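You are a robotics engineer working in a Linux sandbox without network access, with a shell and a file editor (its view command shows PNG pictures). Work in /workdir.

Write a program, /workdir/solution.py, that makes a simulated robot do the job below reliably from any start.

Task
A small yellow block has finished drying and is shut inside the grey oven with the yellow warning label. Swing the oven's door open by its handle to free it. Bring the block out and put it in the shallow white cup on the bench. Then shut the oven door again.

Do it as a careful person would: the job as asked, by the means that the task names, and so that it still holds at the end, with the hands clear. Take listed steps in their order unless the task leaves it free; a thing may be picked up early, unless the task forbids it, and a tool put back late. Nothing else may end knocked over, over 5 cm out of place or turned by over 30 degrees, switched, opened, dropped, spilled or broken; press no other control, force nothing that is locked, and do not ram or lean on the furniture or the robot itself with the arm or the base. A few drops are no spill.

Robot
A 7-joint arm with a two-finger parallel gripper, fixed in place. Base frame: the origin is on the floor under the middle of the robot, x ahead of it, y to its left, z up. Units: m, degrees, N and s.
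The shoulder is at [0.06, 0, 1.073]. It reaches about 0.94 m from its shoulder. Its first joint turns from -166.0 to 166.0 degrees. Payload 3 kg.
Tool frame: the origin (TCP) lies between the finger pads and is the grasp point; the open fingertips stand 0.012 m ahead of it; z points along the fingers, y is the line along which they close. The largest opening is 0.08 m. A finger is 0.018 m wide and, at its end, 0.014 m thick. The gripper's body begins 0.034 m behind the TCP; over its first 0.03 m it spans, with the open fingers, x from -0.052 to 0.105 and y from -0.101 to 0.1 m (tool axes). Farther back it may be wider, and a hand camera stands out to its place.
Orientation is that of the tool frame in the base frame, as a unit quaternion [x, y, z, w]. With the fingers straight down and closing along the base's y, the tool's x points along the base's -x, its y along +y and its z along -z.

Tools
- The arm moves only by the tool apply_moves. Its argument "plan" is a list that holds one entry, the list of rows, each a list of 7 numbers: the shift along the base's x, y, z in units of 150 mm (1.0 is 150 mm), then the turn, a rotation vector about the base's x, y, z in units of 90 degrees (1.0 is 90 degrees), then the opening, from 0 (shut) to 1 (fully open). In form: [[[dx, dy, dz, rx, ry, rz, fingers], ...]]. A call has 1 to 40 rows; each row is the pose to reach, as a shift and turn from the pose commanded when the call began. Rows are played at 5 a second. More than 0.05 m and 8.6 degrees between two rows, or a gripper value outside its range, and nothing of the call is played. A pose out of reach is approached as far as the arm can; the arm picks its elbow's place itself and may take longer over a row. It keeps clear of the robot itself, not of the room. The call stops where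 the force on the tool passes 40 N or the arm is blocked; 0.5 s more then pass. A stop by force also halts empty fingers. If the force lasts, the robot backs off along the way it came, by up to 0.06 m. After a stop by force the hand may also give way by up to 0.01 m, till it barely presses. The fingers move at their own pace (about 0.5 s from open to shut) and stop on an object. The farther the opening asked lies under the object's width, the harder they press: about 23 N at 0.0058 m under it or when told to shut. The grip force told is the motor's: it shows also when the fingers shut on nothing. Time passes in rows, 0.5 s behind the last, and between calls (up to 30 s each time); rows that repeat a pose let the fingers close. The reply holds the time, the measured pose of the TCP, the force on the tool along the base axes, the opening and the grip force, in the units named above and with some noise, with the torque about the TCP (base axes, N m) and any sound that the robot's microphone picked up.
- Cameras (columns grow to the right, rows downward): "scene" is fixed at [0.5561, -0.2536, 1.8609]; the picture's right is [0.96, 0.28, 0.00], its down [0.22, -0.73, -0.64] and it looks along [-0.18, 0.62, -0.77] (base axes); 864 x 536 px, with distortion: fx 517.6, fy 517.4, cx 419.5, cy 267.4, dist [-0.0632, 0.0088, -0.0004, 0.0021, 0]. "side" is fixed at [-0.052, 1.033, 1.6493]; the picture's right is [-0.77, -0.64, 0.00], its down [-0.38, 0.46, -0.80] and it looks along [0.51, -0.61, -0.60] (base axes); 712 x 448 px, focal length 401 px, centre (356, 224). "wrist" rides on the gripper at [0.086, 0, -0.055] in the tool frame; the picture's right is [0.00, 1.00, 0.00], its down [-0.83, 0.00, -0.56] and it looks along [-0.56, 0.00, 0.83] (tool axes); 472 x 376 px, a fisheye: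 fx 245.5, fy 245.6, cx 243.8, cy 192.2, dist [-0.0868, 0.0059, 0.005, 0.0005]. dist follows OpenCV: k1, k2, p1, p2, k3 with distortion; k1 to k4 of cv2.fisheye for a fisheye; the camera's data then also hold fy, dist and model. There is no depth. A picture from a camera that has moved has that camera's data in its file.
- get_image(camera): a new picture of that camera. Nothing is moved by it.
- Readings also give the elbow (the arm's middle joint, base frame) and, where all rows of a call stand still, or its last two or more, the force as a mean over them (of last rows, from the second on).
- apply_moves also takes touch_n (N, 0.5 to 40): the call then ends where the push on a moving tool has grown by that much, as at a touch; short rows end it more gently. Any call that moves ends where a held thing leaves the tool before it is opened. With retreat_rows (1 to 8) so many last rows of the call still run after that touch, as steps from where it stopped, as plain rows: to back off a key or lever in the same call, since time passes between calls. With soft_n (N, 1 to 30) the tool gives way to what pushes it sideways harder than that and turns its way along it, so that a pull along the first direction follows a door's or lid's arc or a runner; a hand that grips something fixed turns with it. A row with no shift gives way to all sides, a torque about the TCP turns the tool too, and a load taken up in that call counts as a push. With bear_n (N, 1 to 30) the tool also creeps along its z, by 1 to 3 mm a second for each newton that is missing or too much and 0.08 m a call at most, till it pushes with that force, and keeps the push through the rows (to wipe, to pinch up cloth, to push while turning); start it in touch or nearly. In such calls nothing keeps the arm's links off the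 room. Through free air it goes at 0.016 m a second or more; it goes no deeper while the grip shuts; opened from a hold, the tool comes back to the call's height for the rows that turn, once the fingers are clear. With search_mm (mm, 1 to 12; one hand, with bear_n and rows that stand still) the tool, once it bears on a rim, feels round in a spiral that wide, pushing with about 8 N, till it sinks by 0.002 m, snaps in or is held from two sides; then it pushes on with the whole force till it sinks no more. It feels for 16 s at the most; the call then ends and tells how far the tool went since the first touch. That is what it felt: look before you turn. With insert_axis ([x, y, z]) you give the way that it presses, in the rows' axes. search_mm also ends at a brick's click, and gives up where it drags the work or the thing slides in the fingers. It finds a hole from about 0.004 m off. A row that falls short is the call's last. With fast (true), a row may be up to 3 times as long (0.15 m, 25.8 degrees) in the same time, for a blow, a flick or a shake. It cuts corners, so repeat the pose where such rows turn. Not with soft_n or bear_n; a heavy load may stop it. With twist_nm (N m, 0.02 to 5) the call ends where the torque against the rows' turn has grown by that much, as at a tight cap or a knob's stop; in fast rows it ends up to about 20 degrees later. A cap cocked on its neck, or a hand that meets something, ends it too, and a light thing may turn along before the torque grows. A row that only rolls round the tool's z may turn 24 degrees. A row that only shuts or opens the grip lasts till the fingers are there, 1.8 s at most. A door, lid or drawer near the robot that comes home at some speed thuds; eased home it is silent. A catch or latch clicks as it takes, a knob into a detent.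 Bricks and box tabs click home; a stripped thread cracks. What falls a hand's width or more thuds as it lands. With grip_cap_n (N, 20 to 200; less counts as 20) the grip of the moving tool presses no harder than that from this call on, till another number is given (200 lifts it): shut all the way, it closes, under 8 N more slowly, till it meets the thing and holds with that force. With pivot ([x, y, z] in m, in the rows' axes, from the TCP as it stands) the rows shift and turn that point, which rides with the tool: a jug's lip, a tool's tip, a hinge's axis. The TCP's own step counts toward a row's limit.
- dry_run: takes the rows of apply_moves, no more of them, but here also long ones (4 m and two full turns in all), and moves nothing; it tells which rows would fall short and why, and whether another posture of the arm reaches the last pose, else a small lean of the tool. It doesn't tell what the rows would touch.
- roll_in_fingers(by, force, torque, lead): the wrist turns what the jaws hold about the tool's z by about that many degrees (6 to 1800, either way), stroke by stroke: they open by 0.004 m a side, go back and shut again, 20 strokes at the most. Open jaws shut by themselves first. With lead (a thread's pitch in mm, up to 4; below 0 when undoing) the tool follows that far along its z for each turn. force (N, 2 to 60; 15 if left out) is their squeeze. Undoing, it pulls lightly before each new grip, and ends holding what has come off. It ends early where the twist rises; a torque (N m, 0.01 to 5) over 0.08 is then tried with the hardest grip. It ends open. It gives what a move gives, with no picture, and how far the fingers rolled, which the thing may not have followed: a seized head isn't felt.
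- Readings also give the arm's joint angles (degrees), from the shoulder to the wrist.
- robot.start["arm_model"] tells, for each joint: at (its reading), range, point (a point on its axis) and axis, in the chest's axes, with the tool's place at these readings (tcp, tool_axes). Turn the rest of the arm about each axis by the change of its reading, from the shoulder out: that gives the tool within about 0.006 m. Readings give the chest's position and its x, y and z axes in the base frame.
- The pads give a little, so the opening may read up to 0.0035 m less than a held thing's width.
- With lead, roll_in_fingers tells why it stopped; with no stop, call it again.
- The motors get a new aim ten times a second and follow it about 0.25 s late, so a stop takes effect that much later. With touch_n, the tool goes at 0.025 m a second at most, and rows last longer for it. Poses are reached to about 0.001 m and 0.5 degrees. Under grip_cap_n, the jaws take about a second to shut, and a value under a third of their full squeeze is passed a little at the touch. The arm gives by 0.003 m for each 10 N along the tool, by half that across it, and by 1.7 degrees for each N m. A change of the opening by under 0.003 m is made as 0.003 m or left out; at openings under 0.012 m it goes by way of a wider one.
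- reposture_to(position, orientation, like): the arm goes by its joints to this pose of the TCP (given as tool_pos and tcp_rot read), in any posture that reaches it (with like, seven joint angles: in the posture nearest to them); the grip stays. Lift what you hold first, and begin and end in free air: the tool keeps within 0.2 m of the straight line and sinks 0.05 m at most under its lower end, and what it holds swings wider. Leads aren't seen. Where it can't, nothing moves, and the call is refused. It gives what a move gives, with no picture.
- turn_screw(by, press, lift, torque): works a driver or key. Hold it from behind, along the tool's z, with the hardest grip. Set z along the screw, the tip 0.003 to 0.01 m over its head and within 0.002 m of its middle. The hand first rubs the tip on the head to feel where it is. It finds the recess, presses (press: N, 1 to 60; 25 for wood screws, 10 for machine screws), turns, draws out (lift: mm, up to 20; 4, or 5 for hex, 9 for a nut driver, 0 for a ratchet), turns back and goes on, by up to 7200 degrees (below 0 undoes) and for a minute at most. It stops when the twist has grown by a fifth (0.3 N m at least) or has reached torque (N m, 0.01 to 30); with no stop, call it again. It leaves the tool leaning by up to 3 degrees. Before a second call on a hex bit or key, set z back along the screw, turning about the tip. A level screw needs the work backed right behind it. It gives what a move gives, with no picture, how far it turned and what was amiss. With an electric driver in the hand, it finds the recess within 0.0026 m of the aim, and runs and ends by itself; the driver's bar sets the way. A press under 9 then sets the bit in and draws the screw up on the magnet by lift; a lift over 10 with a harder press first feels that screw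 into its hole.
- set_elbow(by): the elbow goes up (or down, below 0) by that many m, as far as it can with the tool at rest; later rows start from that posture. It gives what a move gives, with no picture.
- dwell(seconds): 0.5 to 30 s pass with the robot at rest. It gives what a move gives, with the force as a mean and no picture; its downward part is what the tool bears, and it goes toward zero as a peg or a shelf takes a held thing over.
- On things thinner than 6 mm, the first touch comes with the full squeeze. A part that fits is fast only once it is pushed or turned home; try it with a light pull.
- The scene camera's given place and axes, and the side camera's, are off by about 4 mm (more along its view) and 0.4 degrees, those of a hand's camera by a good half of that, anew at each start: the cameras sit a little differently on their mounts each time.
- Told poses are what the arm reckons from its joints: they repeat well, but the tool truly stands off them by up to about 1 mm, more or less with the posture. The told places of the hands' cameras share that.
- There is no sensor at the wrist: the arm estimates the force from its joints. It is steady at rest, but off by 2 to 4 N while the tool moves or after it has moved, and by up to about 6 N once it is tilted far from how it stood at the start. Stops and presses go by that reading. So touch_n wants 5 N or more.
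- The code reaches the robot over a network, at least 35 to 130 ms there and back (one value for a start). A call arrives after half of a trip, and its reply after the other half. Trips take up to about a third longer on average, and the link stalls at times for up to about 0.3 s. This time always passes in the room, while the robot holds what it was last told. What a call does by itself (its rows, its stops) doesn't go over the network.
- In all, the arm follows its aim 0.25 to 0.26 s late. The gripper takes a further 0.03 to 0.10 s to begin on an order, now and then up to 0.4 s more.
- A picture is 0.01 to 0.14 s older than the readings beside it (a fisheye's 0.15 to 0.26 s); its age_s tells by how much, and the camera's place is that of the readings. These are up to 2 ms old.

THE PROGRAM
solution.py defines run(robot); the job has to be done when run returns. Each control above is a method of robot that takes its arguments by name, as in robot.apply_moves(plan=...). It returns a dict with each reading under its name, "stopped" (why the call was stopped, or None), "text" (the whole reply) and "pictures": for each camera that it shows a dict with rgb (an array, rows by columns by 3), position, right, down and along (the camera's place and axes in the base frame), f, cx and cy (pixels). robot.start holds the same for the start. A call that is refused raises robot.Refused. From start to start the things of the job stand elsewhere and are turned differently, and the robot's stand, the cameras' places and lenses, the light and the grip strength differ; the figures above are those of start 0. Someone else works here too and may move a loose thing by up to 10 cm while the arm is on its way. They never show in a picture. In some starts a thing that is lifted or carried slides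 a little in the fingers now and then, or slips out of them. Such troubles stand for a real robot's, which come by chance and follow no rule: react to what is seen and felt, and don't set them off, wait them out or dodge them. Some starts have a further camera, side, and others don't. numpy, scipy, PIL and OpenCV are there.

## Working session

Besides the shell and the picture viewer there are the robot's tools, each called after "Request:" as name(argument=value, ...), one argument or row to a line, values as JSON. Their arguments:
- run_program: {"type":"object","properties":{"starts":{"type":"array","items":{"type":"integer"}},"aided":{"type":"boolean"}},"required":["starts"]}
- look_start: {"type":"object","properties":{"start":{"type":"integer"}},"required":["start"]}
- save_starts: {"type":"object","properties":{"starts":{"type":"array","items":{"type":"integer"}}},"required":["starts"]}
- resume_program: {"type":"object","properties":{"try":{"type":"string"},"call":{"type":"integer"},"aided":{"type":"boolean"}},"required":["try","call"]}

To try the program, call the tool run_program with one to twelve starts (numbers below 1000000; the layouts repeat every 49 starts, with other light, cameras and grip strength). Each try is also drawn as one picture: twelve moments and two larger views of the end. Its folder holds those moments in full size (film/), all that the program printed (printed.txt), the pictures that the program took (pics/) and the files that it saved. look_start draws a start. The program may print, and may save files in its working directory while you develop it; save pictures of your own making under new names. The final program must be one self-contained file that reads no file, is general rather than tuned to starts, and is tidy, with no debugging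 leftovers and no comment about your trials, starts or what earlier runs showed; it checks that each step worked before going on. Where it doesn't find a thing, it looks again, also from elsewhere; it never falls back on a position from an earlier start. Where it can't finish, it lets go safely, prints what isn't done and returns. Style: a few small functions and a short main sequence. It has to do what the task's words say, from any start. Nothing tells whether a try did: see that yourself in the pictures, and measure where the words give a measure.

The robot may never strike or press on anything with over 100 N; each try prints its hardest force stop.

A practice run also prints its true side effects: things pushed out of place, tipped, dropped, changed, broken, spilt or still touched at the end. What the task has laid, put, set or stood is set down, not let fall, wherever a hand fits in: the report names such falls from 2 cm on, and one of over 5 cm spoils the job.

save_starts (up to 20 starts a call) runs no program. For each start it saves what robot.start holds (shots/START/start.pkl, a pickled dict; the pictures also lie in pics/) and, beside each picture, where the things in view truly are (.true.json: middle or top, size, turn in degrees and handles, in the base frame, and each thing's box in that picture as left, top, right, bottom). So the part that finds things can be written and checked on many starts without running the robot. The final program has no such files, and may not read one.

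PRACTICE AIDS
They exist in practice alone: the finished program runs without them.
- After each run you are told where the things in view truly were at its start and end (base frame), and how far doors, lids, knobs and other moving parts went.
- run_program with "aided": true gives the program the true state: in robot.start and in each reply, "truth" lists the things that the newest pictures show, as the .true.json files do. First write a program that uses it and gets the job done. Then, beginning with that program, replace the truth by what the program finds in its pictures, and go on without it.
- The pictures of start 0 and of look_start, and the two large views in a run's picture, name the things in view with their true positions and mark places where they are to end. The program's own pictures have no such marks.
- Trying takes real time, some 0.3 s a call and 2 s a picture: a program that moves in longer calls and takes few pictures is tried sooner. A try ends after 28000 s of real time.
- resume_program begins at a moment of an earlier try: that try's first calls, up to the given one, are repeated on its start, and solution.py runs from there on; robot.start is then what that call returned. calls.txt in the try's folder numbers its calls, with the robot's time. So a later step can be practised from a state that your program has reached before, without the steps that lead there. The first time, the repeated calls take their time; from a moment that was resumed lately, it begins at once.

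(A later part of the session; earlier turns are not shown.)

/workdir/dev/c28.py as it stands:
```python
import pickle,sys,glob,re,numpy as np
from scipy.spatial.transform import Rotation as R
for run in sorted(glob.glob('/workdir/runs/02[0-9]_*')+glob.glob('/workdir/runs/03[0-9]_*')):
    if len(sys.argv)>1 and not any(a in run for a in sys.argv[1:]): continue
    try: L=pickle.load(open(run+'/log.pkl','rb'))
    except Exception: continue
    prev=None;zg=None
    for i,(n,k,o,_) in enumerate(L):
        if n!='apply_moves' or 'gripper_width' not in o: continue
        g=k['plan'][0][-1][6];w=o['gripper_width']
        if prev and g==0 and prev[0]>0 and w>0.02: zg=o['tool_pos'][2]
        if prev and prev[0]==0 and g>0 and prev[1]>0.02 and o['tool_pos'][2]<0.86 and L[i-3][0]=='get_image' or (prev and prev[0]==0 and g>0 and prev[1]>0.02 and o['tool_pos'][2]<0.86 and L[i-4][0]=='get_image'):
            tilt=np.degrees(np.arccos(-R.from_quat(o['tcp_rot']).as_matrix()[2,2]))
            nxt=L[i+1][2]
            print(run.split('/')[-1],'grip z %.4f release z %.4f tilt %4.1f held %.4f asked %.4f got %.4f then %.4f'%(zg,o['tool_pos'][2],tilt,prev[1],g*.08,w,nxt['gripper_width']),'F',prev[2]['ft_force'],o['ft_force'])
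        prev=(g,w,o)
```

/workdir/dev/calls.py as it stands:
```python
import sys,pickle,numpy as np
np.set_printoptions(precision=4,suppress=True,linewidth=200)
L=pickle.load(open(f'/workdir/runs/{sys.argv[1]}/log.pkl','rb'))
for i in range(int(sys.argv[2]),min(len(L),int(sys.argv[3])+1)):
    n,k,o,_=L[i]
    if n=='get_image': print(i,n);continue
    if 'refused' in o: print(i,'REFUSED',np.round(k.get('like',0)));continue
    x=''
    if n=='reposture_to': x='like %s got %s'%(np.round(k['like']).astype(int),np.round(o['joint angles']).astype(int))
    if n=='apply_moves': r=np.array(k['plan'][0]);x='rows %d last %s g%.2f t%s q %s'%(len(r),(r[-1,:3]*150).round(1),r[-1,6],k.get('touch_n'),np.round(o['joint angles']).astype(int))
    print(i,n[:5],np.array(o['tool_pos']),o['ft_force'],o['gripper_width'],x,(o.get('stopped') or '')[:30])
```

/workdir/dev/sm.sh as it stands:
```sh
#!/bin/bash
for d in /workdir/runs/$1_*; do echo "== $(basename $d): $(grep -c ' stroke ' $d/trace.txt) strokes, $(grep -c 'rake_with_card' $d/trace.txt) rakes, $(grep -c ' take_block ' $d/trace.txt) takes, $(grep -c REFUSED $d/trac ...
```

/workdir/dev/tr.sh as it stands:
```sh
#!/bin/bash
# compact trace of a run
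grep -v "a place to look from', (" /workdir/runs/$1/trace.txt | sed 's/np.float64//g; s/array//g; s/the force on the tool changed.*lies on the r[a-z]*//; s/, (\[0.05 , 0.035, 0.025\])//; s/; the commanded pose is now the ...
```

Request:
run_program(
  starts=[92,148,52,53],
)

```text
start 92: the program ran to its end; ended at 273 s after 133 calls; force stops 0; side effects: none; picture: runs/032_start92/film.png
truly, at the start (base frame, m): drying oven door middle [0.769, 0.152, 1.073], turned to 0.0 degrees (shut 0.0, open 110.0); glue cup top [0.708, 0.525, 0.804], turned -146.0 degrees
truly, at the end (base frame, m): drying oven door middle [0.769, 0.152, 1.073], turned to -0.0 degrees (shut 0.0, open 110.0); glue block middle [0.71, 0.525, 0.816], turned -120.0 degrees; glue cup top [0.708, 0.525, 0.804], turned -146.0 degrees; small made-up carton middle [1.068, 0.19, 1.47], turned -90.0 degrees; drying oven power switch middle [0.773, 0.3, 0.864], turned to -12.0 degrees (shut -12.0, open 12.0)
truly, parts that move: drying oven door turns from 0 (shut) to 110 (open) degrees: 0 at the start, 0 to 104.8 on the way, -0 at the end; drying oven power switch turns from -12 (shut) to 12 (open) degrees: -12 at the start, -12 to -12 on the way, -12 at the end; sample balance side door slides from 0 (shut) to 108 (open) mm: 0 at the start, 0 to 0 on the way, 0 at the end; sample balance tare button slides from 0 (shut) to 2 (open) mm: -0 at the start, -0 to -0 on the way, -0 at the end; pressure gauge needle turns from 0 (shut) to 270 (open) degrees: -0 at the start, -0 to -0 on the way, -0 at the end; drying oven wall switch turns from -12 (shut) to 12 (open) degrees: 12 at the start, 12 to 12 on the way, 12 at the end; meter switch turns from -12 (shut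) to 12 (open) degrees: -12 at the start, -12 to -12 on the way, -12 at the end; reject carton right flap turns from 0 (shut) to 150 (open) degrees: 140 at the start, 140 to 140 on the way, 140 at the end
The block lies in the cup and the oven is shut.

start 148: the program ran to its end; ended at 427 s after 205 calls; force stops 0; side effects: none; picture: runs/032_start148/film.png
truly, at the start (base frame, m): drying oven door middle [0.869, 0.152, 1.073], turned to 0.0 degrees (shut 0.0, open 110.0); glue cup top [0.802, 0.45, 0.804], turned 108.0 degrees
truly, at the end (base frame, m): drying oven door middle [0.869, 0.152, 1.073], turned to -0.0 degrees (shut 0.0, open 110.0); glue block middle [0.805, 0.451, 0.816], turned 26.0 degrees; glue cup top [0.802, 0.45, 0.804], turned 108.0 degrees; small made-up carton middle [1.168, 0.19, 1.47], turned -90.0 degrees; drying oven power switch middle [0.873, 0.3, 0.864], turned to -12.0 degrees (shut -12.0, open 12.0)
truly, parts that move: drying oven door turns from 0 (shut) to 110 (open) degrees: 0 at the start, 0 to 104.5 on the way, -0 at the end; drying oven power switch turns from -12 (shut) to 12 (open) degrees: -12 at the start, -12 to -12 on the way, -12 at the end; sample balance side door slides from 0 (shut) to 108 (open) mm: 0 at the start, 0 to 0 on the way, 0 at the end; sample balance tare button slides from 0 (shut) to 2 (open) mm: -0 at the start, -0 to -0 on the way, -0 at the end; drying oven wall switch turns from -12 (shut) to 12 (open) degrees: 12 at the start, 12 to 12 on the way, 12 at the end; pressure gauge needle turns from 0 (shut) to 270 (open) degrees: -0 at the start, -0 to -0 on the way, -0 at the end; sample clamp ring slides from 0 (shut) to 42 (open) mm: 0 at the start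, 0 to 0 on the way, 0 at the end; pump button slides from 0 (shut) to 3 (open) mm: -0 at the start, -0 to -0 on the way, -0 at the end
The block lies in the cup and the oven is shut.

start 52: the program ran to its end; ended at 271 s after 131 calls; force stops 0; side effects: none; picture: runs/032_start52/film.png
truly, at the start (base frame, m): drying oven door middle [0.769, 0.152, 1.073], turned to 0.0 degrees (shut 0.0, open 110.0); glue cup top [0.679, 0.479, 0.804], turned -66.0 degrees
truly, at the end (base frame, m): drying oven door middle [0.769, 0.152, 1.073], turned to -0.0 degrees (shut 0.0, open 110.0); glue block middle [0.678, 0.475, 0.816], turned 75.0 degrees; glue cup top [0.679, 0.479, 0.804], turned -66.0 degrees; small made-up carton front flap middle [0.994, 0.19, 1.554], turned to 100.0 degrees (shut 0.0, open 150.0); small made-up carton middle [1.068, 0.19, 1.47], turned -90.0 degrees; drying oven power switch middle [0.773, 0.3, 0.864], turned to -12.0 degrees (shut -12.0, open 12.0)
truly, parts that move: drying oven door turns from 0 (shut) to 110 (open) degrees: 0 at the start, 0 to 104.8 on the way, -0 at the end; small made-up carton front flap turns from 0 (shut) to 150 (open) degrees: 100 at the start, 100 to 100 on the way, 100 at the end; drying oven power switch turns from -12 (shut) to 12 (open) degrees: -12 at the start, -12 to -12 on the way, -12 at the end; sample balance side door slides from 0 (shut) to 108 (open) mm: 0 at the start, 0 to 0 on the way, 0 at the end; sample balance tare button slides from 0 (shut) to 2 (open) mm: -0 at the start, -0 to -0 on the way, -0 at the end; sample clamp lever turns from 0 (shut) to 80 (open) degrees: 0 at the start, 0 to 0 on the way, 0 at the end
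The block lies in the cup and the oven is shut.

start 53: the program ran to its end; ended at 267 s after 132 calls; force stops 0; side effects: none; picture: runs/032_start53/film.png
truly, at the start (base frame, m): drying oven door middle [0.819, 0.152, 1.073], turned to 0.0 degrees (shut 0.0, open 110.0); glue cup top [0.622, 0.335, 0.804], turned 53.0 degrees
truly, at the end (base frame, m): drying oven door middle [0.819, 0.152, 1.073], turned to -0.0 degrees (shut 0.0, open 110.0); glue block middle [0.619, 0.336, 0.816], turned 176.0 degrees; glue cup top [0.622, 0.335, 0.804], turned 53.0 degrees; small made-up carton front flap middle [1.044, 0.19, 1.554], turned to 100.0 degrees (shut 0.0, open 150.0); small made-up carton middle [1.118, 0.19, 1.47], turned -90.0 degrees; drying oven power switch middle [0.823, 0.3, 0.864], turned to -12.0 degrees (shut -12.0, open 12.0)
truly, parts that move: drying oven door turns from 0 (shut) to 110 (open) degrees: 0 at the start, 0 to 105 on the way, -0 at the end; small made-up carton front flap turns from 0 (shut) to 150 (open) degrees: 100 at the start, 100 to 100 on the way, 100 at the end; drying oven power switch turns from -12 (shut) to 12 (open) degrees: -12 at the start, -12 to -12 on the way, -12 at the end; sample balance side door slides from 0 (shut) to 108 (open) mm: 0 at the start, 0 to 0 on the way, 0 at the end; sample balance tare button slides from 0 (shut) to 2 (open) mm: -0 at the start, -0 to -0 on the way, -0 at the end; sample clamp lever turns from 0 (shut) to 80 (open) degrees: 0 at the start, 0 to 0 on the way, 0 at the end; small made-up carton left flap turns from 0 (shut) to 150 (open) degrees: 100 at the start, 100 to 100 on the way, 100 at the end; drying oven wall switch turns from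 -12 (shut) to 12 (open) degrees: 12 at the start, 12 to 12 on the way, 12 at the end
The block lies in the cup and the oven is shut.
```

```bash
cd /workdir; dev/sm.sh 032; python dev/c28.py 032
```

```text
== 032_start148: 1 strokes, 1 rakes, 2 takes, 0 refused, Fmax 8, cpu 90 calls 206, door ((0.2), (([ 0.001, -0.   ,  0.436]), (0.1624122645
== 032_start52: 1 strokes, 0 rakes, 2 takes, 0 refused, Fmax 7, cpu 52 calls 132, door ((0.4), (([ 0.001, -0.001,  0.038]), (0.1112203255
== 032_start53: 1 strokes, 0 rakes, 2 takes, 0 refused, Fmax 8, cpu 52 calls 133, door ((0.0), (([-0.001, -0.   , -0.112]), (0.0671219570
== 032_start92: 1 strokes, 0 rakes, 2 takes, 0 refused, Fmax 6, cpu 55 calls 134, door ((0.6), (([-0.001,  0.001, -0.096]), (0.0527556721
032_start148 grip z 0.8216 release z 0.8361 tilt 21.3 held 0.0342 asked 0.0388 got 0.0392 then 0.0392 F [0.0, -1.6, -0.7] [-0.6, -1.0, -0.7]
032_start52 grip z 0.8214 release z 0.8343 tilt 12.6 held 0.0344 asked 0.0389 got 0.0384 then 0.0384 F [-0.3, 1.0, 1.2] [-0.5, 0.9, 1.6]
032_start53 grip z 0.8216 release z 0.8342 tilt 12.5 held 0.0343 asked 0.0388 got 0.0384 then 0.0384 F [-0.7, -0.2, -0.9] [-0.7, -0.3, -0.6]
032_start92 grip z 0.8214 release z 0.8346 tilt 14.9 held 0.0343 asked 0.0388 got 0.0384 then 0.0384 F [-0.6, 0.4, 0.4] [0.4, -0.2, 0.4]
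```

View /workdir/runs/032_start148/film.png

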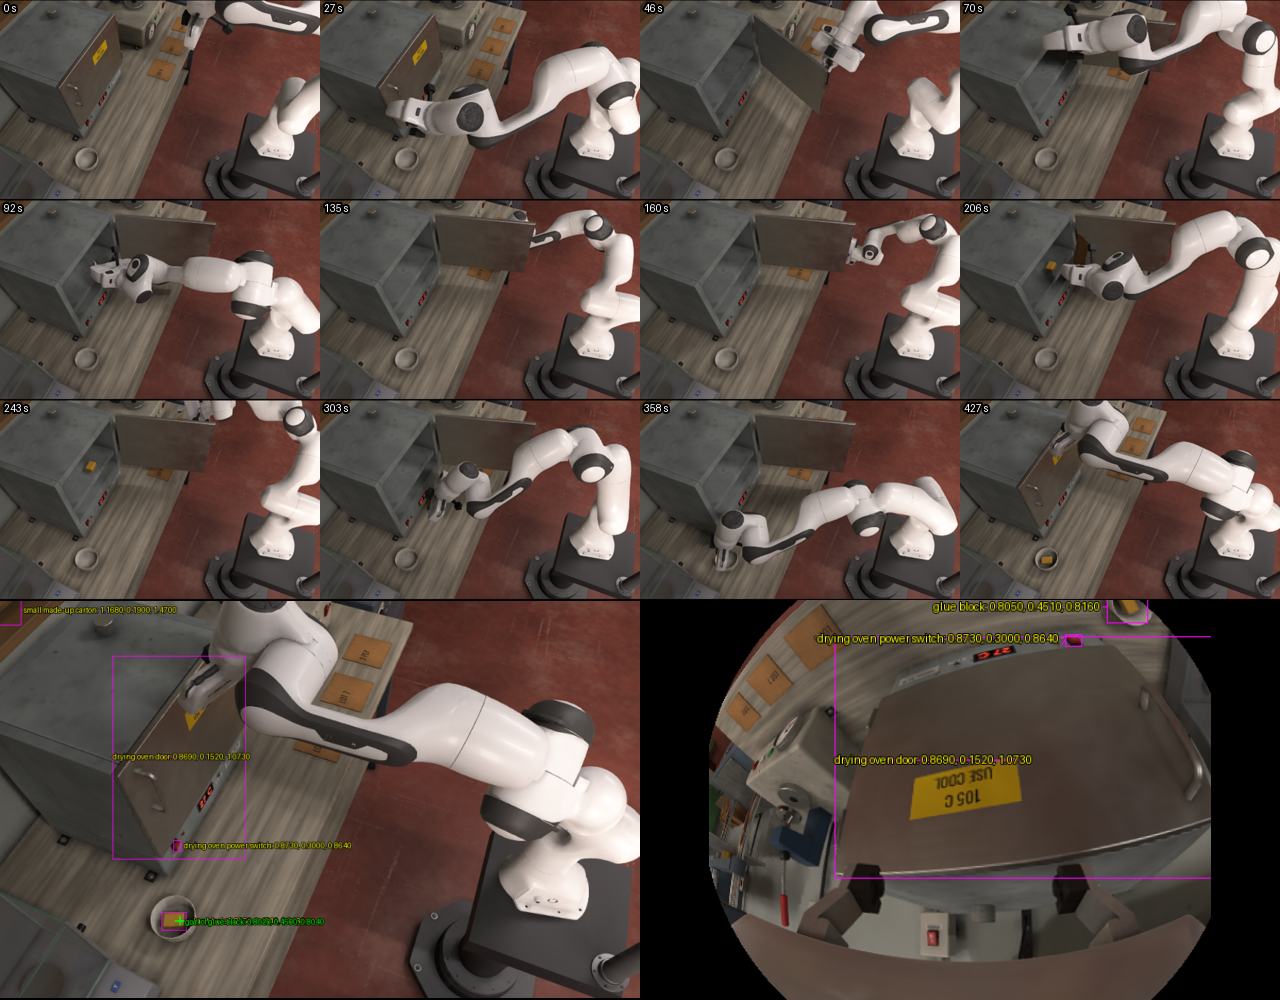

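Request:
run_program(
  starts=[203,206,210,211,212,213,216,217,218,219,223,224],
)

```text
start 203: the program ran to its end; ended at 241 s after 126 calls; force stops 0; side effects: none; picture: runs/033_start203/film.png
truly, at the start (base frame, m): drying oven door middle [0.683, 0.404, 1.073], turned to 0.0 degrees (shut 0.0, open 110.0); glue cup top [0.37, 0.421, 0.804], turned -44.0 degrees
truly, at the end (base frame, m): drying oven door middle [0.683, 0.404, 1.073], turned to -0.0 degrees (shut 0.0, open 110.0); glue block middle [0.375, 0.418, 0.816], turned -4.0 degrees; glue cup top [0.37, 0.421, 0.804], turned -44.0 degrees; small made-up carton front flap middle [0.816, 0.59, 1.554], turned to 100.0 degrees (shut 0.0, open 150.0); small made-up carton middle [0.868, 0.642, 1.47], turned -45.0 degrees
truly, parts that move: drying oven door turns from 0 (shut) to 110 (open) degrees: 0 at the start, 0 to 91.9 on the way, -0 at the end; small made-up carton front flap turns from 0 (shut) to 150 (open) degrees: 100 at the start, 100 to 100 on the way, 100 at the end; drying oven power switch turns from -12 (shut) to 12 (open) degrees: -12 at the start, -12 to -12 on the way, -12 at the end; small made-up carton left flap turns from 0 (shut) to 150 (open) degrees: 100 at the start, 100 to 100 on the way, 100 at the end; sample balance side door slides from 0 (shut) to 108 (open) mm: 0 at the start, 0 to 0 on the way, 0 at the end; sample balance tare button slides from 0 (shut) to 2 (open) mm: -0 at the start, -0 to -0 on the way, -0 at the end; drying oven wall switch turns from -12 (shut) to 12 (open) degrees: 12 at the start, 12 to 12 on the way, 12 at the end; small made-up carton right flap turns from 0 (shut) to 150 (open) degrees: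 100 at the start, 100 to 100 on the way, 100 at the end
The block lies in the cup and the oven is shut.

start 206: the program ran to its end; ended at 238 s after 123 calls; force stops 0; side effects: none; picture: runs/033_start206/film.png
truly, at the start (base frame, m): drying oven door middle [0.669, -0.098, 1.073], turned to 0.0 degrees (shut 0.0, open 110.0); glue cup top [0.454, 0.104, 0.804], turned -33.0 degrees
truly, at the end (base frame, m): drying oven door middle [0.669, -0.098, 1.073], turned to -0.0 degrees (shut 0.0, open 110.0); glue block middle [0.456, 0.105, 0.816], turned -71.0 degrees; glue cup top [0.454, 0.104, 0.804], turned -33.0 degrees; small made-up carton middle [0.968, -0.06, 1.47], turned -90.0 degrees; drying oven power switch middle [0.673, 0.05, 0.864], turned to -12.0 degrees (shut -12.0, open 12.0)
truly, parts that move: drying oven door turns from 0 (shut) to 110 (open) degrees: 0 at the start, 0 to 104.8 on the way, -0 at the end; drying oven power switch turns from -12 (shut) to 12 (open) degrees: -12 at the start, -12 to -12 on the way, -12 at the end; sample balance side door slides from 0 (shut) to 108 (open) mm: 0 at the start, 0 to 0 on the way, 0 at the end; sample balance tare button slides from 0 (shut) to 2 (open) mm: -0 at the start, -0 to -0 on the way, -0 at the end
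The block lies in the cup and the oven is shut.

start 210: the program ran to its end; ended at 237 s after 119 calls; force stops 0; side effects: none; picture: runs/033_start210/film.png
truly, at the start (base frame, m): drying oven door middle [0.613, 0.262, 1.073], turned to 0.0 degrees (shut 0.0, open 110.0); glue cup top [0.013, 0.559, 0.804], turned -60.0 degrees; small made-up carton front flap middle [0.745, 0.448, 1.554], turned to 100.0 degrees (shut 0.0, open 150.0)
truly, at the end (base frame, m): drying oven door middle [0.613, 0.262, 1.073], turned to -0.0 degrees (shut 0.0, open 110.0); glue block middle [0.018, 0.561, 0.816], turned -121.0 degrees; glue cup top [0.013, 0.559, 0.804], turned -60.0 degrees; small made-up carton front flap middle [0.745, 0.448, 1.554], turned to 100.0 degrees (shut 0.0, open 150.0); small made-up carton middle [0.798, 0.501, 1.47], turned -45.0 degrees; drying oven power switch middle [0.511, 0.37, 0.864], turned to -12.0 degrees (shut -12.0, open 12.0)
truly, parts that move: drying oven door turns from 0 (shut) to 110 (open) degrees: 0 at the start, 0 to 93.5 on the way, -0 at the end; small made-up carton front flap turns from 0 (shut) to 150 (open) degrees: 100 at the start, 100 to 100 on the way, 100 at the end; drying oven power switch turns from -12 (shut) to 12 (open) degrees: -12 at the start, -12 to -12 on the way, -12 at the end; sample balance side door slides from 0 (shut) to 108 (open) mm: 0 at the start, 0 to 0 on the way, 0 at the end; sample balance tare button slides from 0 (shut) to 2 (open) mm: -0 at the start, -0 to -0 on the way, -0 at the end; small made-up carton right flap turns from 0 (shut) to 150 (open) degrees: 100 at the start, 100 to 100 on the way, 100 at the end; meter switch turns from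 -12 (shut) to 12 (open) degrees: -12 at the start, -12 to -12 on the way, -12 at the end; small made-up carton left flap turns from 0 (shut) to 150 (open) degrees: 100 at the start, 100 to 100 on the way, 100 at the end
The block lies in the cup and the oven is shut.

start 211: the program ran to its end; ended at 246 s after 128 calls; force stops 0; side effects: none; picture: runs/033_start211/film.png
truly, at the start (base frame, m): drying oven door middle [0.769, 0.152, 1.073], turned to 0.0 degrees (shut 0.0, open 110.0); glue cup top [0.567, 0.446, 0.804], turned -115.0 degrees
truly, at the end (base frame, m): drying oven door middle [0.769, 0.152, 1.073], turned to -0.0 degrees (shut 0.0, open 110.0); glue block middle [0.569, 0.446, 0.816], turned -46.0 degrees; glue cup top [0.569, 0.445, 0.804], turned -115.0 degrees; small made-up carton front flap middle [0.994, 0.19, 1.554], turned to 100.0 degrees (shut 0.0, open 150.0); small made-up carton middle [1.068, 0.19, 1.47], turned -90.0 degrees; drying oven power switch middle [0.773, 0.3, 0.864], turned to -12.0 degrees (shut -12.0, open 12.0)
truly, parts that move: drying oven door turns from 0 (shut) to 110 (open) degrees: 0 at the start, 0 to 105 on the way, -0 at the end; small made-up carton front flap turns from 0 (shut) to 150 (open) degrees: 100 at the start, 100 to 100 on the way, 100 at the end; drying oven power switch turns from -12 (shut) to 12 (open) degrees: -12 at the start, -12 to -12 on the way, -12 at the end; sample balance side door slides from 0 (shut) to 108 (open) mm: 0 at the start, 0 to 0 on the way, 0 at the end; sample balance tare button slides from 0 (shut) to 2 (open) mm: -0 at the start, -0 to -0 on the way, -0 at the end; sample clamp lever turns from 0 (shut) to 80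 (open) degrees: 0 at the start, 0 to 0 on the way, 0 at the end
Trouble with the block: the arm was stopped on its way: stopped in row 11: the held thing left the tool; the commanded pose is now the measured one
The block has slipped from the fingers.
The block lies in the cup and the oven is shut.

start 212: the program ran to its end; ended at 229 s after 114 calls; force stops 0; side effects: none; picture: runs/033_start212/film.png
truly, at the start (base frame, m): drying oven door middle [0.436, 0.722, 1.073], turned to 0.0 degrees (shut 0.0, open 110.0); glue cup top [0.216, 0.785, 0.804], turned -32.0 degrees
truly, at the end (base frame, m): drying oven door middle [0.436, 0.722, 1.073], turned to -0.0 degrees (shut 0.0, open 110.0); glue block middle [0.218, 0.786, 0.816], turned -102.0 degrees; glue cup top [0.216, 0.785, 0.804], turned -32.0 degrees; small made-up carton front flap middle [0.568, 0.908, 1.554], turned to 100.0 degrees (shut 0.0, open 150.0); small made-up carton middle [0.621, 0.96, 1.47], turned -45.0 degrees; drying oven power switch middle [0.334, 0.829, 0.864], turned to -12.0 degrees (shut -12.0, open 12.0)
truly, parts that move: drying oven door turns from 0 (shut) to 110 (open) degrees: 0 at the start, 0 to 104.6 on the way, -0 at the end; small made-up carton front flap turns from 0 (shut) to 150 (open) degrees: 100 at the start, 100 to 100 on the way, 100 at the end; drying oven power switch turns from -12 (shut) to 12 (open) degrees: -12 at the start, -12 to -12 on the way, -12 at the end; sample balance side door slides from 0 (shut) to 108 (open) mm: 0 at the start, 0 to 0 on the way, 0 at the end; sample balance tare button slides from 0 (shut) to 2 (open) mm: -0 at the start, -0 to -0 on the way, -0 at the end; pressure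 gauge needle turns from 0 (shut) to 270 (open) degrees: -0 at the start, -0 to -0 on the way, -0 at the end; sample clamp lever turns from 0 (shut) to 80 (open) degrees: 0 at the start, 0 to 0 on the way, 0 at the end; pump button slides from 0 (shut) to 3 (open) mm: -0 at the start, -0 to -0 on the way, -0 at the end
The block lies in the cup and the oven is shut.

start 213: the program ran to its end; ended at 300 s after 149 calls; force stops 0; side effects: none; picture: runs/033_start213/film.png
truly, at the start (base frame, m): drying oven door middle [0.769, 0.102, 1.073], turned to 0.0 degrees (shut 0.0, open 110.0); glue cup top [0.656, 0.279, 0.804], turned 67.0 degrees
truly, at the end (base frame, m): drying oven door middle [0.769, 0.102, 1.073], turned to 0.0 degrees (shut 0.0, open 110.0); glue block middle [0.658, 0.279, 0.816], turned 159.0 degrees; glue cup top [0.656, 0.279, 0.804], turned 66.0 degrees; small made-up carton front flap middle [0.994, 0.14, 1.554], turned to 100.0 degrees (shut 0.0, open 150.0); small made-up carton middle [1.068, 0.14, 1.47], turned -90.0 degrees; drying oven power switch middle [0.773, 0.25, 0.864], turned to -12.0 degrees (shut -12.0, open 12.0)
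truly, parts that move: drying oven door turns from 0 (shut) to 110 (open) degrees: 0 at the start, 0 to 106.3 on the way, 0 at the end; small made-up carton front flap turns from 0 (shut) to 150 (open) degrees: 100 at the start, 100 to 100 on the way, 100 at the end; drying oven power switch turns from -12 (shut) to 12 (open) degrees: -12 at the start, -12 to -12 on the way, -12 at the end; small made-up carton right flap turns from 0 (shut) to 150 (open) degrees: 100 at the start, 100 to 100 on the way, 100 at the end; sample balance side door slides from 0 (shut) to 108 (open) mm: 0 at the start, 0 to 0 on the way, 0 at the end; sample balance tare button slides from 0 (shut) to 2 (open) mm: -0 at the start, -0 to -0 on the way, -0 at the end; sample clamp lever turns from 0 (shut) to 80 (open) degrees: 0 at the start, 0 to 0 on the way, 0 at the end; drying oven wall switch turns from -12 (shut) to 12 (open) degrees: 12 at the start, 12 to 12 on the way, 12 at the end
The block lies in the cup and the oven is shut.

start 216: the program ran to its end; ended at 294 s after 157 calls; force stops 0; side effects: none; picture: runs/033_start216/film.png
truly, at the start (base frame, m): drying oven door middle [0.248, 0.719, 1.073], turned to 0.0 degrees (shut 0.0, open 110.0); glue cup top [0.049, 0.604, 0.804], turned 148.0 degrees
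truly, at the end (base frame, m): drying oven door middle [0.248, 0.719, 1.073], turned to -0.0 degrees (shut 0.0, open 110.0); glue block middle [0.048, 0.602, 0.816], turned -146.0 degrees; glue cup top [0.049, 0.604, 0.804], turned 148.0 degrees; small made-up carton front flap middle [0.21, 0.944, 1.554], turned to 100.0 degrees (shut 0.0, open 150.0); small made-up carton middle [0.21, 1.018, 1.47], turned 0.0 degrees; drying oven power switch middle [0.1, 0.723, 0.864], turned to -12.0 degrees (shut -12.0, open 12.0)
truly, parts that move: drying oven door turns from 0 (shut) to 110 (open) degrees: 0 at the start, 0 to 83.5 on the way, -0 at the end; small made-up carton front flap turns from 0 (shut) to 150 (open) degrees: 100 at the start, 100 to 100 on the way, 100 at the end; drying oven power switch turns from -12 (shut) to 12 (open) degrees: -12 at the start, -12 to -12 on the way, -12 at the end; small made-up carton right flap turns from 0 (shut) to 150 (open) degrees: 100 at the start, 100 to 100 on the way, 100 at the end; small made-up carton left flap turns from 0 (shut) to 150 (open) degrees: 100 at the start, 100 to 100 on the way, 100 at the end; sample balance side door slides from 0 (shut) to 108 (open) mm: 0 at the start, 0 to 0 on the way, 0 at the end; sample balance tare button slides from 0 (shut) to 2 (open) mm: -0 at the start, -0 to -0 on the way, -0 at the end
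Trouble with the block: the arm was stopped on its way: the held thing left the tool; the commanded pose is now the measured one
The block has slipped from the fingers.
Trouble with the block: the arm was stopped on its way: stopped in row 6: the held thing left the tool; the commanded pose is now the measured one
The block has slipped from the fingers.
The block lies in the cup and the oven is shut.

start 217: the program ran to its end; ended at 220 s after 116 calls; force stops 0; side effects: none; picture: runs/033_start217/film.png
truly, at the start (base frame, m): drying oven door middle [0.613, 0.262, 1.073], turned to 0.0 degrees (shut 0.0, open 110.0); glue cup top [0.218, 0.41, 0.804], turned -115.0 degrees; foam sample middle [0.6, 0.699, 1.435]; sample balance side door middle [0.36, 0.627, 0.992], slid to 0.0 (shut 0.0, open 0.108)
truly, at the end (base frame, m): drying oven door middle [0.613, 0.262, 1.073], turned to -0.0 degrees (shut 0.0, open 110.0); glue block middle [0.22, 0.411, 0.816], turned -132.0 degrees; glue cup top [0.218, 0.41, 0.804], turned -115.0 degrees; small made-up carton front flap middle [0.745, 0.448, 1.554], turned to 100.0 degrees (shut 0.0, open 150.0); small made-up carton middle [0.798, 0.501, 1.47], turned -45.0 degrees; drying oven power switch middle [0.511, 0.37, 0.864], turned to -12.0 degrees (shut -12.0, open 12.0)
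truly, parts that move: drying oven door turns from 0 (shut) to 110 (open) degrees: 0 at the start, 0 to 92.3 on the way, -0 at the end; sample balance side door slides from 0 (shut) to 108 (open) mm: 0 at the start, 0 to 0 on the way, 0 at the end; small made-up carton front flap turns from 0 (shut) to 150 (open) degrees: 100 at the start, 100 to 100 on the way, 100 at the end; small made-up carton left flap turns from 0 (shut) to 150 (open) degrees: 100 at the start, 100 to 100 on the way, 100 at the end; small made-up carton right flap turns from 0 (shut) to 150 (open) degrees: 100 at the start, 100 to 100 on the way, 100 at the end; drying oven power switch turns from -12 (shut) to 12 (open) degrees: -12 at the start, -12 to -12 on the way, -12 at the end; sample balance tare button slides from 0 (shut) to 2 (open) mm: -0 at the start, -0 to -0 on the way, -0 at the end; drying oven wall switch turns from -12 (shut) to 12 (open) degrees: 12 at the start, 12 to 12 on the way, 12 at the end
The block lies in the cup and the oven is shut.

start 218: the program ran to its end; ended at 220 s after 117 calls; force stops 0; side effects: none; picture: runs/033_start218/film.png
truly, at the start (base frame, m): drying oven door middle [0.819, 0.152, 1.073], turned to 0.0 degrees (shut 0.0, open 110.0); glue cup top [0.62, 0.547, 0.804], turned 94.0 degrees
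truly, at the end (base frame, m): drying oven door middle [0.819, 0.152, 1.073], turned to -0.0 degrees (shut 0.0, open 110.0); glue block middle [0.625, 0.547, 0.816], turned 46.0 degrees; glue cup top [0.62, 0.547, 0.804], turned 94.0 degrees; small made-up carton front flap middle [1.044, 0.19, 1.554], turned to 100.0 degrees (shut 0.0, open 150.0); small made-up carton middle [1.118, 0.19, 1.47], turned -90.0 degrees
truly, parts that move: drying oven door turns from 0 (shut) to 110 (open) degrees: 0 at the start, 0 to 105.2 on the way, -0 at the end; small made-up carton front flap turns from 0 (shut) to 150 (open) degrees: 100 at the start, 100 to 100 on the way, 100 at the end; drying oven power switch turns from -12 (shut) to 12 (open) degrees: -12 at the start, -12 to -12 on the way, -12 at the end; sample balance side door slides from 0 (shut) to 108 (open) mm: 0 at the start, 0 to 0 on the way, 0 at the end; sample balance tare button slides from 0 (shut) to 2 (open) mm: -0 at the start, -0 to -0 on the way, -0 at the end; sample clamp lever turns from 0 (shut) to 80 (open) degrees: 0 at the start, 0 to 0 on the way, 0 at the end; small made-up carton left flap turns from 0 (shut) to 150 (open) degrees: 100 at the start, 100 to 100 on the way, 100 at the end
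The block lies in the cup and the oven is shut.

start 219: the program ran to its end; ended at 237 s after 118 calls; force stops 0; side effects: none; picture: runs/033_start219/film.png
truly, at the start (base frame, m): drying oven door middle [0.769, 0.202, 1.073], turned to 0.0 degrees (shut 0.0, open 110.0); glue cup top [0.533, 0.663, 0.804], turned -172.0 degrees
truly, at the end (base frame, m): drying oven door middle [0.769, 0.202, 1.073], turned to 0.0 degrees (shut 0.0, open 110.0); glue block middle [0.532, 0.658, 0.816], turned -118.0 degrees; glue cup top [0.533, 0.663, 0.804], turned -172.0 degrees; small made-up carton front flap middle [0.994, 0.24, 1.554], turned to 100.0 degrees (shut 0.0, open 150.0); small made-up carton middle [1.068, 0.24, 1.47], turned -90.0 degrees; drying oven power switch middle [0.773, 0.35, 0.864], turned to -12.0 degrees (shut -12.0, open 12.0)
truly, parts that move: drying oven door turns from 0 (shut) to 110 (open) degrees: 0 at the start, 0 to 104.7 on the way, 0 at the end; small made-up carton front flap turns from 0 (shut) to 150 (open) degrees: 100 at the start, 100 to 100 on the way, 100 at the end; drying oven power switch turns from -12 (shut) to 12 (open) degrees: -12 at the start, -12 to -12 on the way, -12 at the end; sample balance side door slides from 0 (shut) to 108 (open) mm: 0 at the start, 0 to 0 on the way, 0 at the end; sample balance tare button slides from 0 (shut) to 2 (open) mm: -0 at the start, -0 to -0 on the way, -0 at the end; sample clamp lever turns from 0 (shut) to 80 (open) degrees: 0 at the start, 0 to 0 on the way, 0 at the end
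The block lies in the cup and the oven is shut.

start 223: the program ran to its end; ended at 311 s after 151 calls; force stops 0; side effects: none; picture: runs/033_start223/film.png
truly, at the start (base frame, m): drying oven door middle [0.769, 0.102, 1.073], turned to 0.0 degrees (shut 0.0, open 110.0); glue cup top [0.625, 0.443, 0.804], turned -44.0 degrees
truly, at the end (base frame, m): drying oven door middle [0.769, 0.102, 1.073], turned to -0.0 degrees (shut 0.0, open 110.0); glue block middle [0.625, 0.44, 0.816], turned 9.0 degrees; glue cup top [0.625, 0.443, 0.804], turned -44.0 degrees; small made-up carton front flap middle [0.994, 0.14, 1.554], turned to 100.0 degrees (shut 0.0, open 150.0); small made-up carton middle [1.068, 0.14, 1.47], turned -90.0 degrees; drying oven power switch middle [0.773, 0.25, 0.864], turned to -12.0 degrees (shut -12.0, open 12.0)
truly, parts that move: drying oven door turns from 0 (shut) to 110 (open) degrees: 0 at the start, 0 to 104.6 on the way, -0 at the end; small made-up carton front flap turns from 0 (shut) to 150 (open) degrees: 100 at the start, 100 to 100 on the way, 100 at the end; drying oven power switch turns from -12 (shut) to 12 (open) degrees: -12 at the start, -12 to -12 on the way, -12 at the end; small made-up carton right flap turns from 0 (shut) to 150 (open) degrees: 100 at the start, 100 to 100 on the way, 100 at the end; sample balance side door slides from 0 (shut) to 108 (open) mm: 0 at the start, 0 to 0 on the way, 0 at the end; sample balance tare button slides from 0 (shut) to 2 (open) mm: -0 at the start, -0 to -0 on the way, -0 at the end; sample clamp lever turns from 0 (shut) to 80 (open) degrees: 0 at the start, 0 to 0 on the way, 0 at the end; drying oven wall switch turns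 from -12 (shut) to 12 (open) degrees: 12 at the start, 12 to 12 on the way, 12 at the end
Trouble with the block: the arm was stopped on its way: stopped in row 3: the held thing left the tool; the commanded pose is now the measured one
The block has slipped from the fingers.
The block lies in the cup and the oven is shut.

start 224: the program ran to its end; ended at 321 s after 159 calls; force stops 0; side effects: none; picture: runs/033_start224/film.png
truly, at the start (base frame, m): drying oven door middle [0.506, 0.722, 1.073], turned to 0.0 degrees (shut 0.0, open 110.0); glue cup top [0.218, 0.771, 0.804], turned -55.0 degrees
truly, at the end (base frame, m): drying oven door middle [0.506, 0.722, 1.073], turned to 0.0 degrees (shut 0.0, open 110.0); glue block middle [0.216, 0.771, 0.816], turned 14.0 degrees; glue cup top [0.218, 0.771, 0.804], turned -55.0 degrees; small made-up carton front flap middle [0.639, 0.908, 1.554], turned to 100.0 degrees (shut 0.0, open 150.0); small made-up carton middle [0.692, 0.96, 1.47], turned -45.0 degrees
truly, parts that move: drying oven door turns from 0 (shut) to 110 (open) degrees: 0 at the start, 0 to 104.9 on the way, 0 at the end; small made-up carton front flap turns from 0 (shut) to 150 (open) degrees: 100 at the start, 100 to 100 on the way, 100 at the end; drying oven power switch turns from -12 (shut) to 12 (open) degrees: -12 at the start, -12 to -12 on the way, -12 at the end; sample balance side door slides from 0 (shut) to 108 (open) mm: 0 at the start, 0 to 0 on the way, 0 at the end; sample balance tare button slides from 0 (shut) to 2 (open) mm: -0 at the start, -0 to -0 on the way, -0 at the end; small made-up carton left flap turns from 0 (shut) to 150 (open) degrees: 100 at the start,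 100 to 100 on the way, 100 at the end
Trouble with the block: the arm was stopped on its way: stopped in row 8: the held thing left the tool; the commanded pose is now the measured one
The block has slipped from the fingers.
Trouble with the block: the arm was stopped on its way: stopped in row 8: the held thing left the tool; the commanded pose is now the measured one
The block has slipped from the fingers.
The block lies in the cup and the oven is shut.
```

```bash
cd /workdir; dev/sm.sh 033 | cut -c1-150; python dev/c28.py 033; cat runs/033_start224/printed.txt; ls runs/033_start224
```

```text
== 033_start203: 0 strokes, 0 rakes, 2 takes, 1 refused, Fmax 8, cpu 49 calls 127, door ((0.4), (([ 0.   ,  0.   , -0.052]),
== 033_start206: 0 strokes, 0 rakes, 2 takes, 0 refused, Fmax 7, cpu 50 calls 124, door ((0.2), (([ 0.   , -0.001,  0.259]), (0.0578311417
== 033_start210: 0 strokes, 0 rakes, 2 takes, 0 refused, Fmax 7, cpu 47 calls 120, door ((0.0), (([ 0.001, -0.   ,  0.328]), (0.0655150093
== 033_start211: 1 strokes, 0 rakes, 2 takes, 0 refused, Fmax 10, cpu 54 calls 129, door ((0.0), (([-0.   , -0.   , -0.184]), (0.0786296539
Trouble with the block: the arm was stopped on its way: stopped in row 11: the held thing left the tool; the commanded pose is now the measured one
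The block has slipped from the fingers.
== 033_start212: 0 strokes, 0 rakes, 2 takes, 0 refused, Fmax 9, cpu 48 calls 115, door ((0.4), (([-0.002,  0.001, -0.343]), (0.0683351985
== 033_start213: 2 strokes, 0 rakes, 2 takes, 0 refused, Fmax 14, cpu 70 calls 150, door ((0.2), (([-0.003, -0.002, -0.804]), (0.1189573661
== 033_start216: 1 strokes, 0 rakes, 3 takes, 0 refused, Fmax 10, cpu 61 calls 158, door ((1.2), (([-0.001,  0.002,  0.135]), (0.0627659232
Trouble with the block: the arm was stopped on its way: the held thing left the tool; the commanded pose is now the measured one
The block has slipped from the fingers.
Trouble with the block: the arm was stopped on its way: stopped in row 6: the held thing left the tool; the commanded pose is now the measured one
The block has slipped from the fingers.
== 033_start217: 0 strokes, 0 rakes, 2 takes, 0 refused, Fmax 6, cpu 48 calls 117, door ((0.6), (([-0.   ,  0.001,  0.266]), (0.0586492656
== 033_start218: 0 strokes, 0 rakes, 2 takes, 0 refused, Fmax 7, cpu 48 calls 118, door ((0.4), (([-0.   , -0.001,  0.095]), (0.0692943987
== 033_start219: 0 strokes, 0 rakes, 2 takes, 0 refused, Fmax 9, cpu 47 calls 119, door ((1.0), (([-0.002,  0.001, -0.029]), (0.0640403275
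== 033_start223: 1 strokes, 0 rakes, 3 takes, 0 refused, Fmax 11, cpu 67 calls 152, door ((1.0), (([-0.003,  0.   ,  0.064]), (0.0861202659
Trouble with the block: the arm was stopped on its way: stopped in row 3: the held thing left the tool; the commanded pose is now the measured one
The block has slipped from the fingers.
== 033_start224: 2 strokes, 0 rakes, 3 takes, 0 refused, Fmax 7, cpu 67 calls 160, door ((1.2), (([-0.003,  0.001, -0.016]), (0.0714541275
Trouble with the block: the arm was stopped on its way: stopped in row 8: the held thing left the tool; the commanded pose is now the measured one
The block has slipped from the fingers.
Trouble with the block: the arm was stopped on its way: stopped in row 8: the held thing left the tool; the commanded pose is now the measured one
The block has slipped from the fingers.
033_start203 grip z 0.8217 release z 0.8350 tilt 12.5 held 0.0345 asked 0.0390 got 0.0394 then 0.0394 F [-0.1, -0.6, -0.3] [-0.2, -0.5, 0.0]
033_start206 grip z 0.8207 release z 0.8349 tilt 12.7 held 0.0346 asked 0.0391 got 0.0395 then 0.0395 F [-0.6, 0.0, -1.0] [-0.5, -0.6, -1.3]
033_start210 grip z 0.8213 release z 0.8339 tilt 12.4 held 0.0344 asked 0.0389 got 0.0385 then 0.0385 F [0.0, -1.7, -0.7] [-0.1, -1.6, -0.5]
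033_start212 grip z 0.8211 release z 0.8340 tilt 12.5 held 0.0343 asked 0.0388 got 0.0393 then 0.0393 F [1.2, -0.6, 2.0] [1.0, -0.7, 2.5]
033_start213 grip z 0.8217 release z 0.8346 tilt 12.8 held 0.0347 asked 0.0388 got 0.0385 then 0.0385 F [-0.1, -0.1, 3.0] [-0.1, -0.2, 3.4]
033_start216 grip z 0.8214 release z 0.8345 tilt 12.5 held 0.0344 asked 0.0389 got 0.0384 then 0.0384 F [-1.0, 1.0, -1.0] [-1.0, 1.1, -0.6]
033_start217 grip z 0.8213 release z 0.8346 tilt 12.1 held 0.0344 asked 0.0389 got 0.0384 then 0.0384 F [0.2, -2.4, 0.8] [0.4, -2.6, 1.2]
033_start218 grip z 0.8215 release z 0.8347 tilt 12.3 held 0.0346 asked 0.0391 got 0.0396 then 0.0396 F [0.2, -1.9, 2.2] [0.3, -1.8, 2.8]
033_start219 grip z 0.8220 release z 0.8345 tilt 12.7 held 0.0344 asked 0.0389 got 0.0392 then 0.0392 F [-0.2, 2.3, 2.2] [0.0, 2.3, 2.6]
033_start223 grip z 0.8221 release z 0.8343 tilt 12.4 held 0.0343 asked 0.0388 got 0.0393 then 0.0393 F [2.2, -1.9, 0.2] [2.0, -2.0, 0.4]
033_start224 grip z 0.8219 release z 0.8347 tilt 12.3 held 0.0343 asked 0.0388 got 0.0383 then 0.0383 F [-0.6, -1.1, -1.1] [-0.5, -1.0, -0.7]
Trouble with the block: the arm was stopped on its way: stopped in row 8: the held thing left the tool; the commanded pose is now the measured one
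The block has slipped from the fingers.
Trouble with the block: the arm was stopped on its way: stopped in row 8: the held thing left the tool; the commanded pose is now the measured one
The block has slipped from the fingers.
The block lies in the cup and the oven is shut.
calls.txt
film
film.png
log.pkl
pics
printed.txt
solution.py
trace.txt
```

```bash
cd /workdir; dev/tr.sh 033_start224 130; dev/tr.sh 033_start211 130 | sed -n 12,40p
```

```text
4 spot_door ((1.6), (([-0.005,  0.004,  0.186]), (0.06975046892465678)), 'believed 0.0') 0.1s
8 spot_door ((1.6), (([-0.003,  0.002,  0.171]), (0.06484542411578402)), 'believed 0.0') 0.0s
8 find_oven [ 0.651  0.567 45.107] 4.6s
12 spot_cup [-0.16   0.45   0.845] 0.1s
12 plan ('swing the door', ((1.1), [105.0, 1.178, 53.858, 38.976, 50.117, 10.411, 6.412, -4.76], [113, 34, -53, 85, 22, 20, 6])) 3
29 pull_handle ('Fmax 4', 0.04) 5.4s
34 spot_door ((105.0), (([ -0.   ,  -0.002, 104.432]), (0.06702860250622283)), 'believed 105.0') 0.1s
38 spot_block (([0.062, 0.122, 1.032]), 143) 0.1s
45 spot_block (([0.108, 0.109, 1.032]), 141) 0.1s
45 plan ('take the block', None) 2.4s
45 plan ('draw the block forward', ((1.1), [-45.0, 67.732, -0.038, 0.064, -0.019, -0.033, 1.0, 0.06], [105, 43, -55, 94, -49, 36, 
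56 stroke ('Fmax 4', 0.064) 2.3s
61 spot_block (([0.147, 0.098, 1.032]), 141) 0.1s
61 plan ('draw the block forward', ((11.9), [-43.08, 74.881, -1.386, 0.066, 0.3, 0.243, 0.658, 0.148], [110, 48, -65, 97, -54, 29,
  STOP 68 apply_moves 5 stopped in row 7:  [-2.3, -0.4, 1.4] 0.0659
72 stroke ('Fmax 7', 0.0659) 2.2s
77 spot_block (([0.093, 0.145, 1.032]), 140) 0.1s
77 plan ('take the block', ((7.4), [-2.041, 16.341, 54.915, -0.032, 35.816, -0.082, 0.004], [90, 46, -45, 77, -13, 24, 56])) 1.5s
  STOP 88 apply_moves None stopped in row 8: the held thing left the tool [-1.1, -0.7, 0.7] 0.0
88 take_block TROUBLE the arm was stopped on its way: stopped in row 8: the held thing left the tool
89 plan ('a place to look from', None) 0.4s
90 spot_cup None 0.0s
90 spot_block (([0.048, 0.168, 1.032]), 160) 0.0s
90 plan ('take the block', ((1.8), [1.729, 0.528, 37.191, -0.104, 45.183, 1.687, 0.003], [82, 37, -30, 76, -5, 41, 39])) 1.3s
  STOP 100 apply_moves None stopped in row 8: the held thing left the tool [-2.2, -0.9, 0.6] 0.0
100 take_block TROUBLE the arm was stopped on its way: stopped in row 8: the held thing left the tool
106 spot_cup None 0.0s
106 spot_block (([-0.096,  0.227,  0.812]), 123) 0.1s
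106 plan ('take the block', ((0.6), [-2.468, 0.104, 17.822, -0.136, 90.0, 0.201, 0.004], [83, 46, -26, 78, 1, 55, 76])) 1.9s
119 take_block ('Fmax 4', 0.0343) 2.0s
119 plan ('set the block down', ((2.8), [-0.16, 0.45, -30.968, -5.241, 0.006], [90, 52, -15, 63, 0, 61, 67])) 0.9s
123 spot_cup [-0.162  0.452  0.845] 0.1s
127 put_block ('Fmax 3', 0.0383) 3.0s
132 spot_cup [-0.161  0.45   0.845] 0.0s
132 spot_block (([-0.161,  0.45 ,  0.817]), 0) 0.0s
132 plan ('swing the door', ((1.4), [1.5, 1.178, 48.259, 43.07, 63.171, 0.327, 7.714, 21.682], [44, 20, -46, 78, 42, 128, -141])) 
  STOP 152 apply_moves 8 stopped in row 8:  [-4.3, -1.1, 2.9] 0.0119
154 pull_handle ('Fmax 5', 0.04) 5.1s
159 spot_door ((1.2), (([-0.003,  0.001, -0.016]), (0.07145412755183461)), 'believed 0.0') 0.1s
cpu 67 calls 160
54 stroke ('Fmax 10', 0.0459) 2.0s
59 spot_block (([0.067, 0.167, 1.032]), 129) 0.1s
59 plan ('take the block', ((3.8), [2.437, 6.608, 49.07, 0.073, 28.66, 1.777, 0.004], [69, 34, -59, 98, -23, 42, 80])) 1.7s
  STOP 72 apply_moves None stopped in row 11: the held thing left the tool [1.4, -0.5, 1.5] 0.0
72 take_block TROUBLE the arm was stopped on its way: stopped in row 11: the held thing left the tool
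78 spot_cup None 0.1s
78 spot_block (([-0.038,  0.389,  0.818]), 116, ([0.05 , 0.025, 0.035])) 0.1s
78 plan ('take the block', ((2.4), [-1.137, -3.428, 19.396, -0.153, 84.238, -1.407, 0.004], [49, 34, -25, 99, 22, 31, -9])) 1.7s
90 take_block ('Fmax 4', 0.0493) 2.3s
90 plan ('set the block down', ((4.1), [-0.19, 0.504, 42.547, -2.448, 0.005], [59, 25, -19, 111, 16, 29, -13])) 1.2s
94 spot_cup [-0.193  0.509  0.845] 0.1s
  STOP 95 apply_moves 10 stopped in row 6: the held thing left the tool [-0.1, -0.7, 1.9] 0.0
97 put_block ('Fmax 2', 0.0538) 3.6s
102 spot_cup [-0.191  0.504  0.845] 0.1s
102 spot_block (([-0.191,  0.504,  0.817]), 0) 0.0s
102 plan ('swing the door', ((1.2), [1.5, 1.178, 36.076, 36.087, 36.192, 3.207, 0.545, 16.155], [55, -39, -72, 99, -5, 112, -117])
  STOP 121 apply_moves 8 stopped in row 8:  [1.1, 1.7, 2.3] 0.012
123 pull_handle ('Fmax 7', 0.04) 6.1s
128 spot_door ((0.0), (([-0.   , -0.   , -0.184]), (0.07862965398335751)), 'believed 0.0') 0.1s
cpu 54 calls 129
```

```bash
cd /workdir; python dev/calls.py 033_start211 90 98 | cut -c1-220; python dev/calls.py 033_start224 86 96 | cut -c1-200
```

```text
90 apply [0.7141 0.3234 0.9397] [0.6, 0.7, 1.1] 0.0493 rows 10 last [-10.4  -4.7  98.9] g0.00 tNone q [ 48  34 -24  99  22  31 -10] 
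91 repos [0.6195 0.4372 0.9674] [0.9, -0.9, 0.9] 0.0493 like [ 57  28 -21 104  23  31  -7] got [ 55  27 -19 104  21  31  -6] 
92 repos [0.6491 0.3822 0.9789] [0.9, -0.5, 1.5] 0.0493 like [ 55  26 -24 107  22  28 -11] got [ 52  25 -20 108  20  28 -10] 
93 repos [0.572  0.4431 0.9415] [-1.8, 0.5, 1.5] 0.049 like [ 59  25 -19 111  16  29 -13] got [ 57  25 -17 111  15  28 -12] 
94 get_image
95 apply [0.571  0.4475 0.9154] [-0.1, -0.7, 1.9] 0.0 rows 12 last [ -2.    4.8 -79.2] g0.00 t10 q [ 57  28 -16 111  15  26 -12] stopped in row 6: the held thi
96 apply [0.5712 0.4475 0.9156] [-0.3, -0.6, 1.7] 0.0538 rows 3 last [0. 0. 0.] g0.67 tNone q [ 57  28 -16 111  15  26 -12] 
97 apply [0.5708 0.4476 0.9417] [-0.9, 0.4, 1.4] 0.0538 rows 3 last [ 0.   0.  26.7] g0.67 tNone q [ 57  25 -17 110  14  29 -10] 
98 apply [0.5709 0.4476 0.9417] [-1.1, 0.3, 1.2] 0.0798 rows 3 last [0. 0. 0.] g1.00 tNone q [ 57  25 -17 110  14  29 -10] 
86 apply [0.6141 0.7351 1.0414] [-2.0, -1.2, 0.9] 0.0348 rows 3 last [0. 0. 0.] g0.00 tNone q [ 68  69 -34  38  -8  33  51] 
87 apply [0.6146 0.7348 1.0505] [-2.1, -1.6, 0.6] 0.0348 rows 3 last [ 0.1 -0.1 10. ] g0.00 tNone q [ 68  69 -34  37  -8  34  51] 
88 apply [0.5541 0.7116 1.0874] [-1.1, -0.7, 0.7] 0.0 rows 11 last [-83.4 -32.6  55.3] g0.00 tNone q [ 83  50 -40  70 -14  25  56] stopped in row 8: the held thi
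89 apply [0.5541 0.7116 1.0874] [-1.4, -1.1, 1.0] 0.0799 rows 3 last [0. 0. 0.] g1.00 tNone q [ 83  50 -40  70 -14  25  56] 
90 get_image
91 apply [0.5541 0.7116 1.0874] [-1.4, -1.1, 1.0] 0.0691 rows 3 last [0. 0. 0.] g0.86 tNone q [ 83  50 -40  70 -14  25  56] 
92 repos [0.3741 0.7203 1.0679] [-1.6, 0.1, 1.1] 0.0691 like [ 98  37 -37  83  -7  40  45] got [ 97  37 -36  84  -9  40  46] 
93 repos [0.3727 0.6845 1.0251] [0.3, 0.3, 0.5] 0.0691 like [ 94  35 -31  87  -7  46  43] got [ 95  35 -32  87  -6  46  42] 
94 repos [0.4966 0.6847 1.1196] [-1.6, -0.5, -0.1] 0.0691 like [ 82  37 -30  76  -5  41  39] got [ 82  37 -31  76  -5  41  39] 
95 apply [0.5316 0.7025 1.08  ] [-2.0, -2.2, 2.9] 0.0691 rows 4 last [ 34.3  18.  -39.1] g0.86 t12 q [ 77  45 -28  67  -2  40  37] 
96 get_image
```

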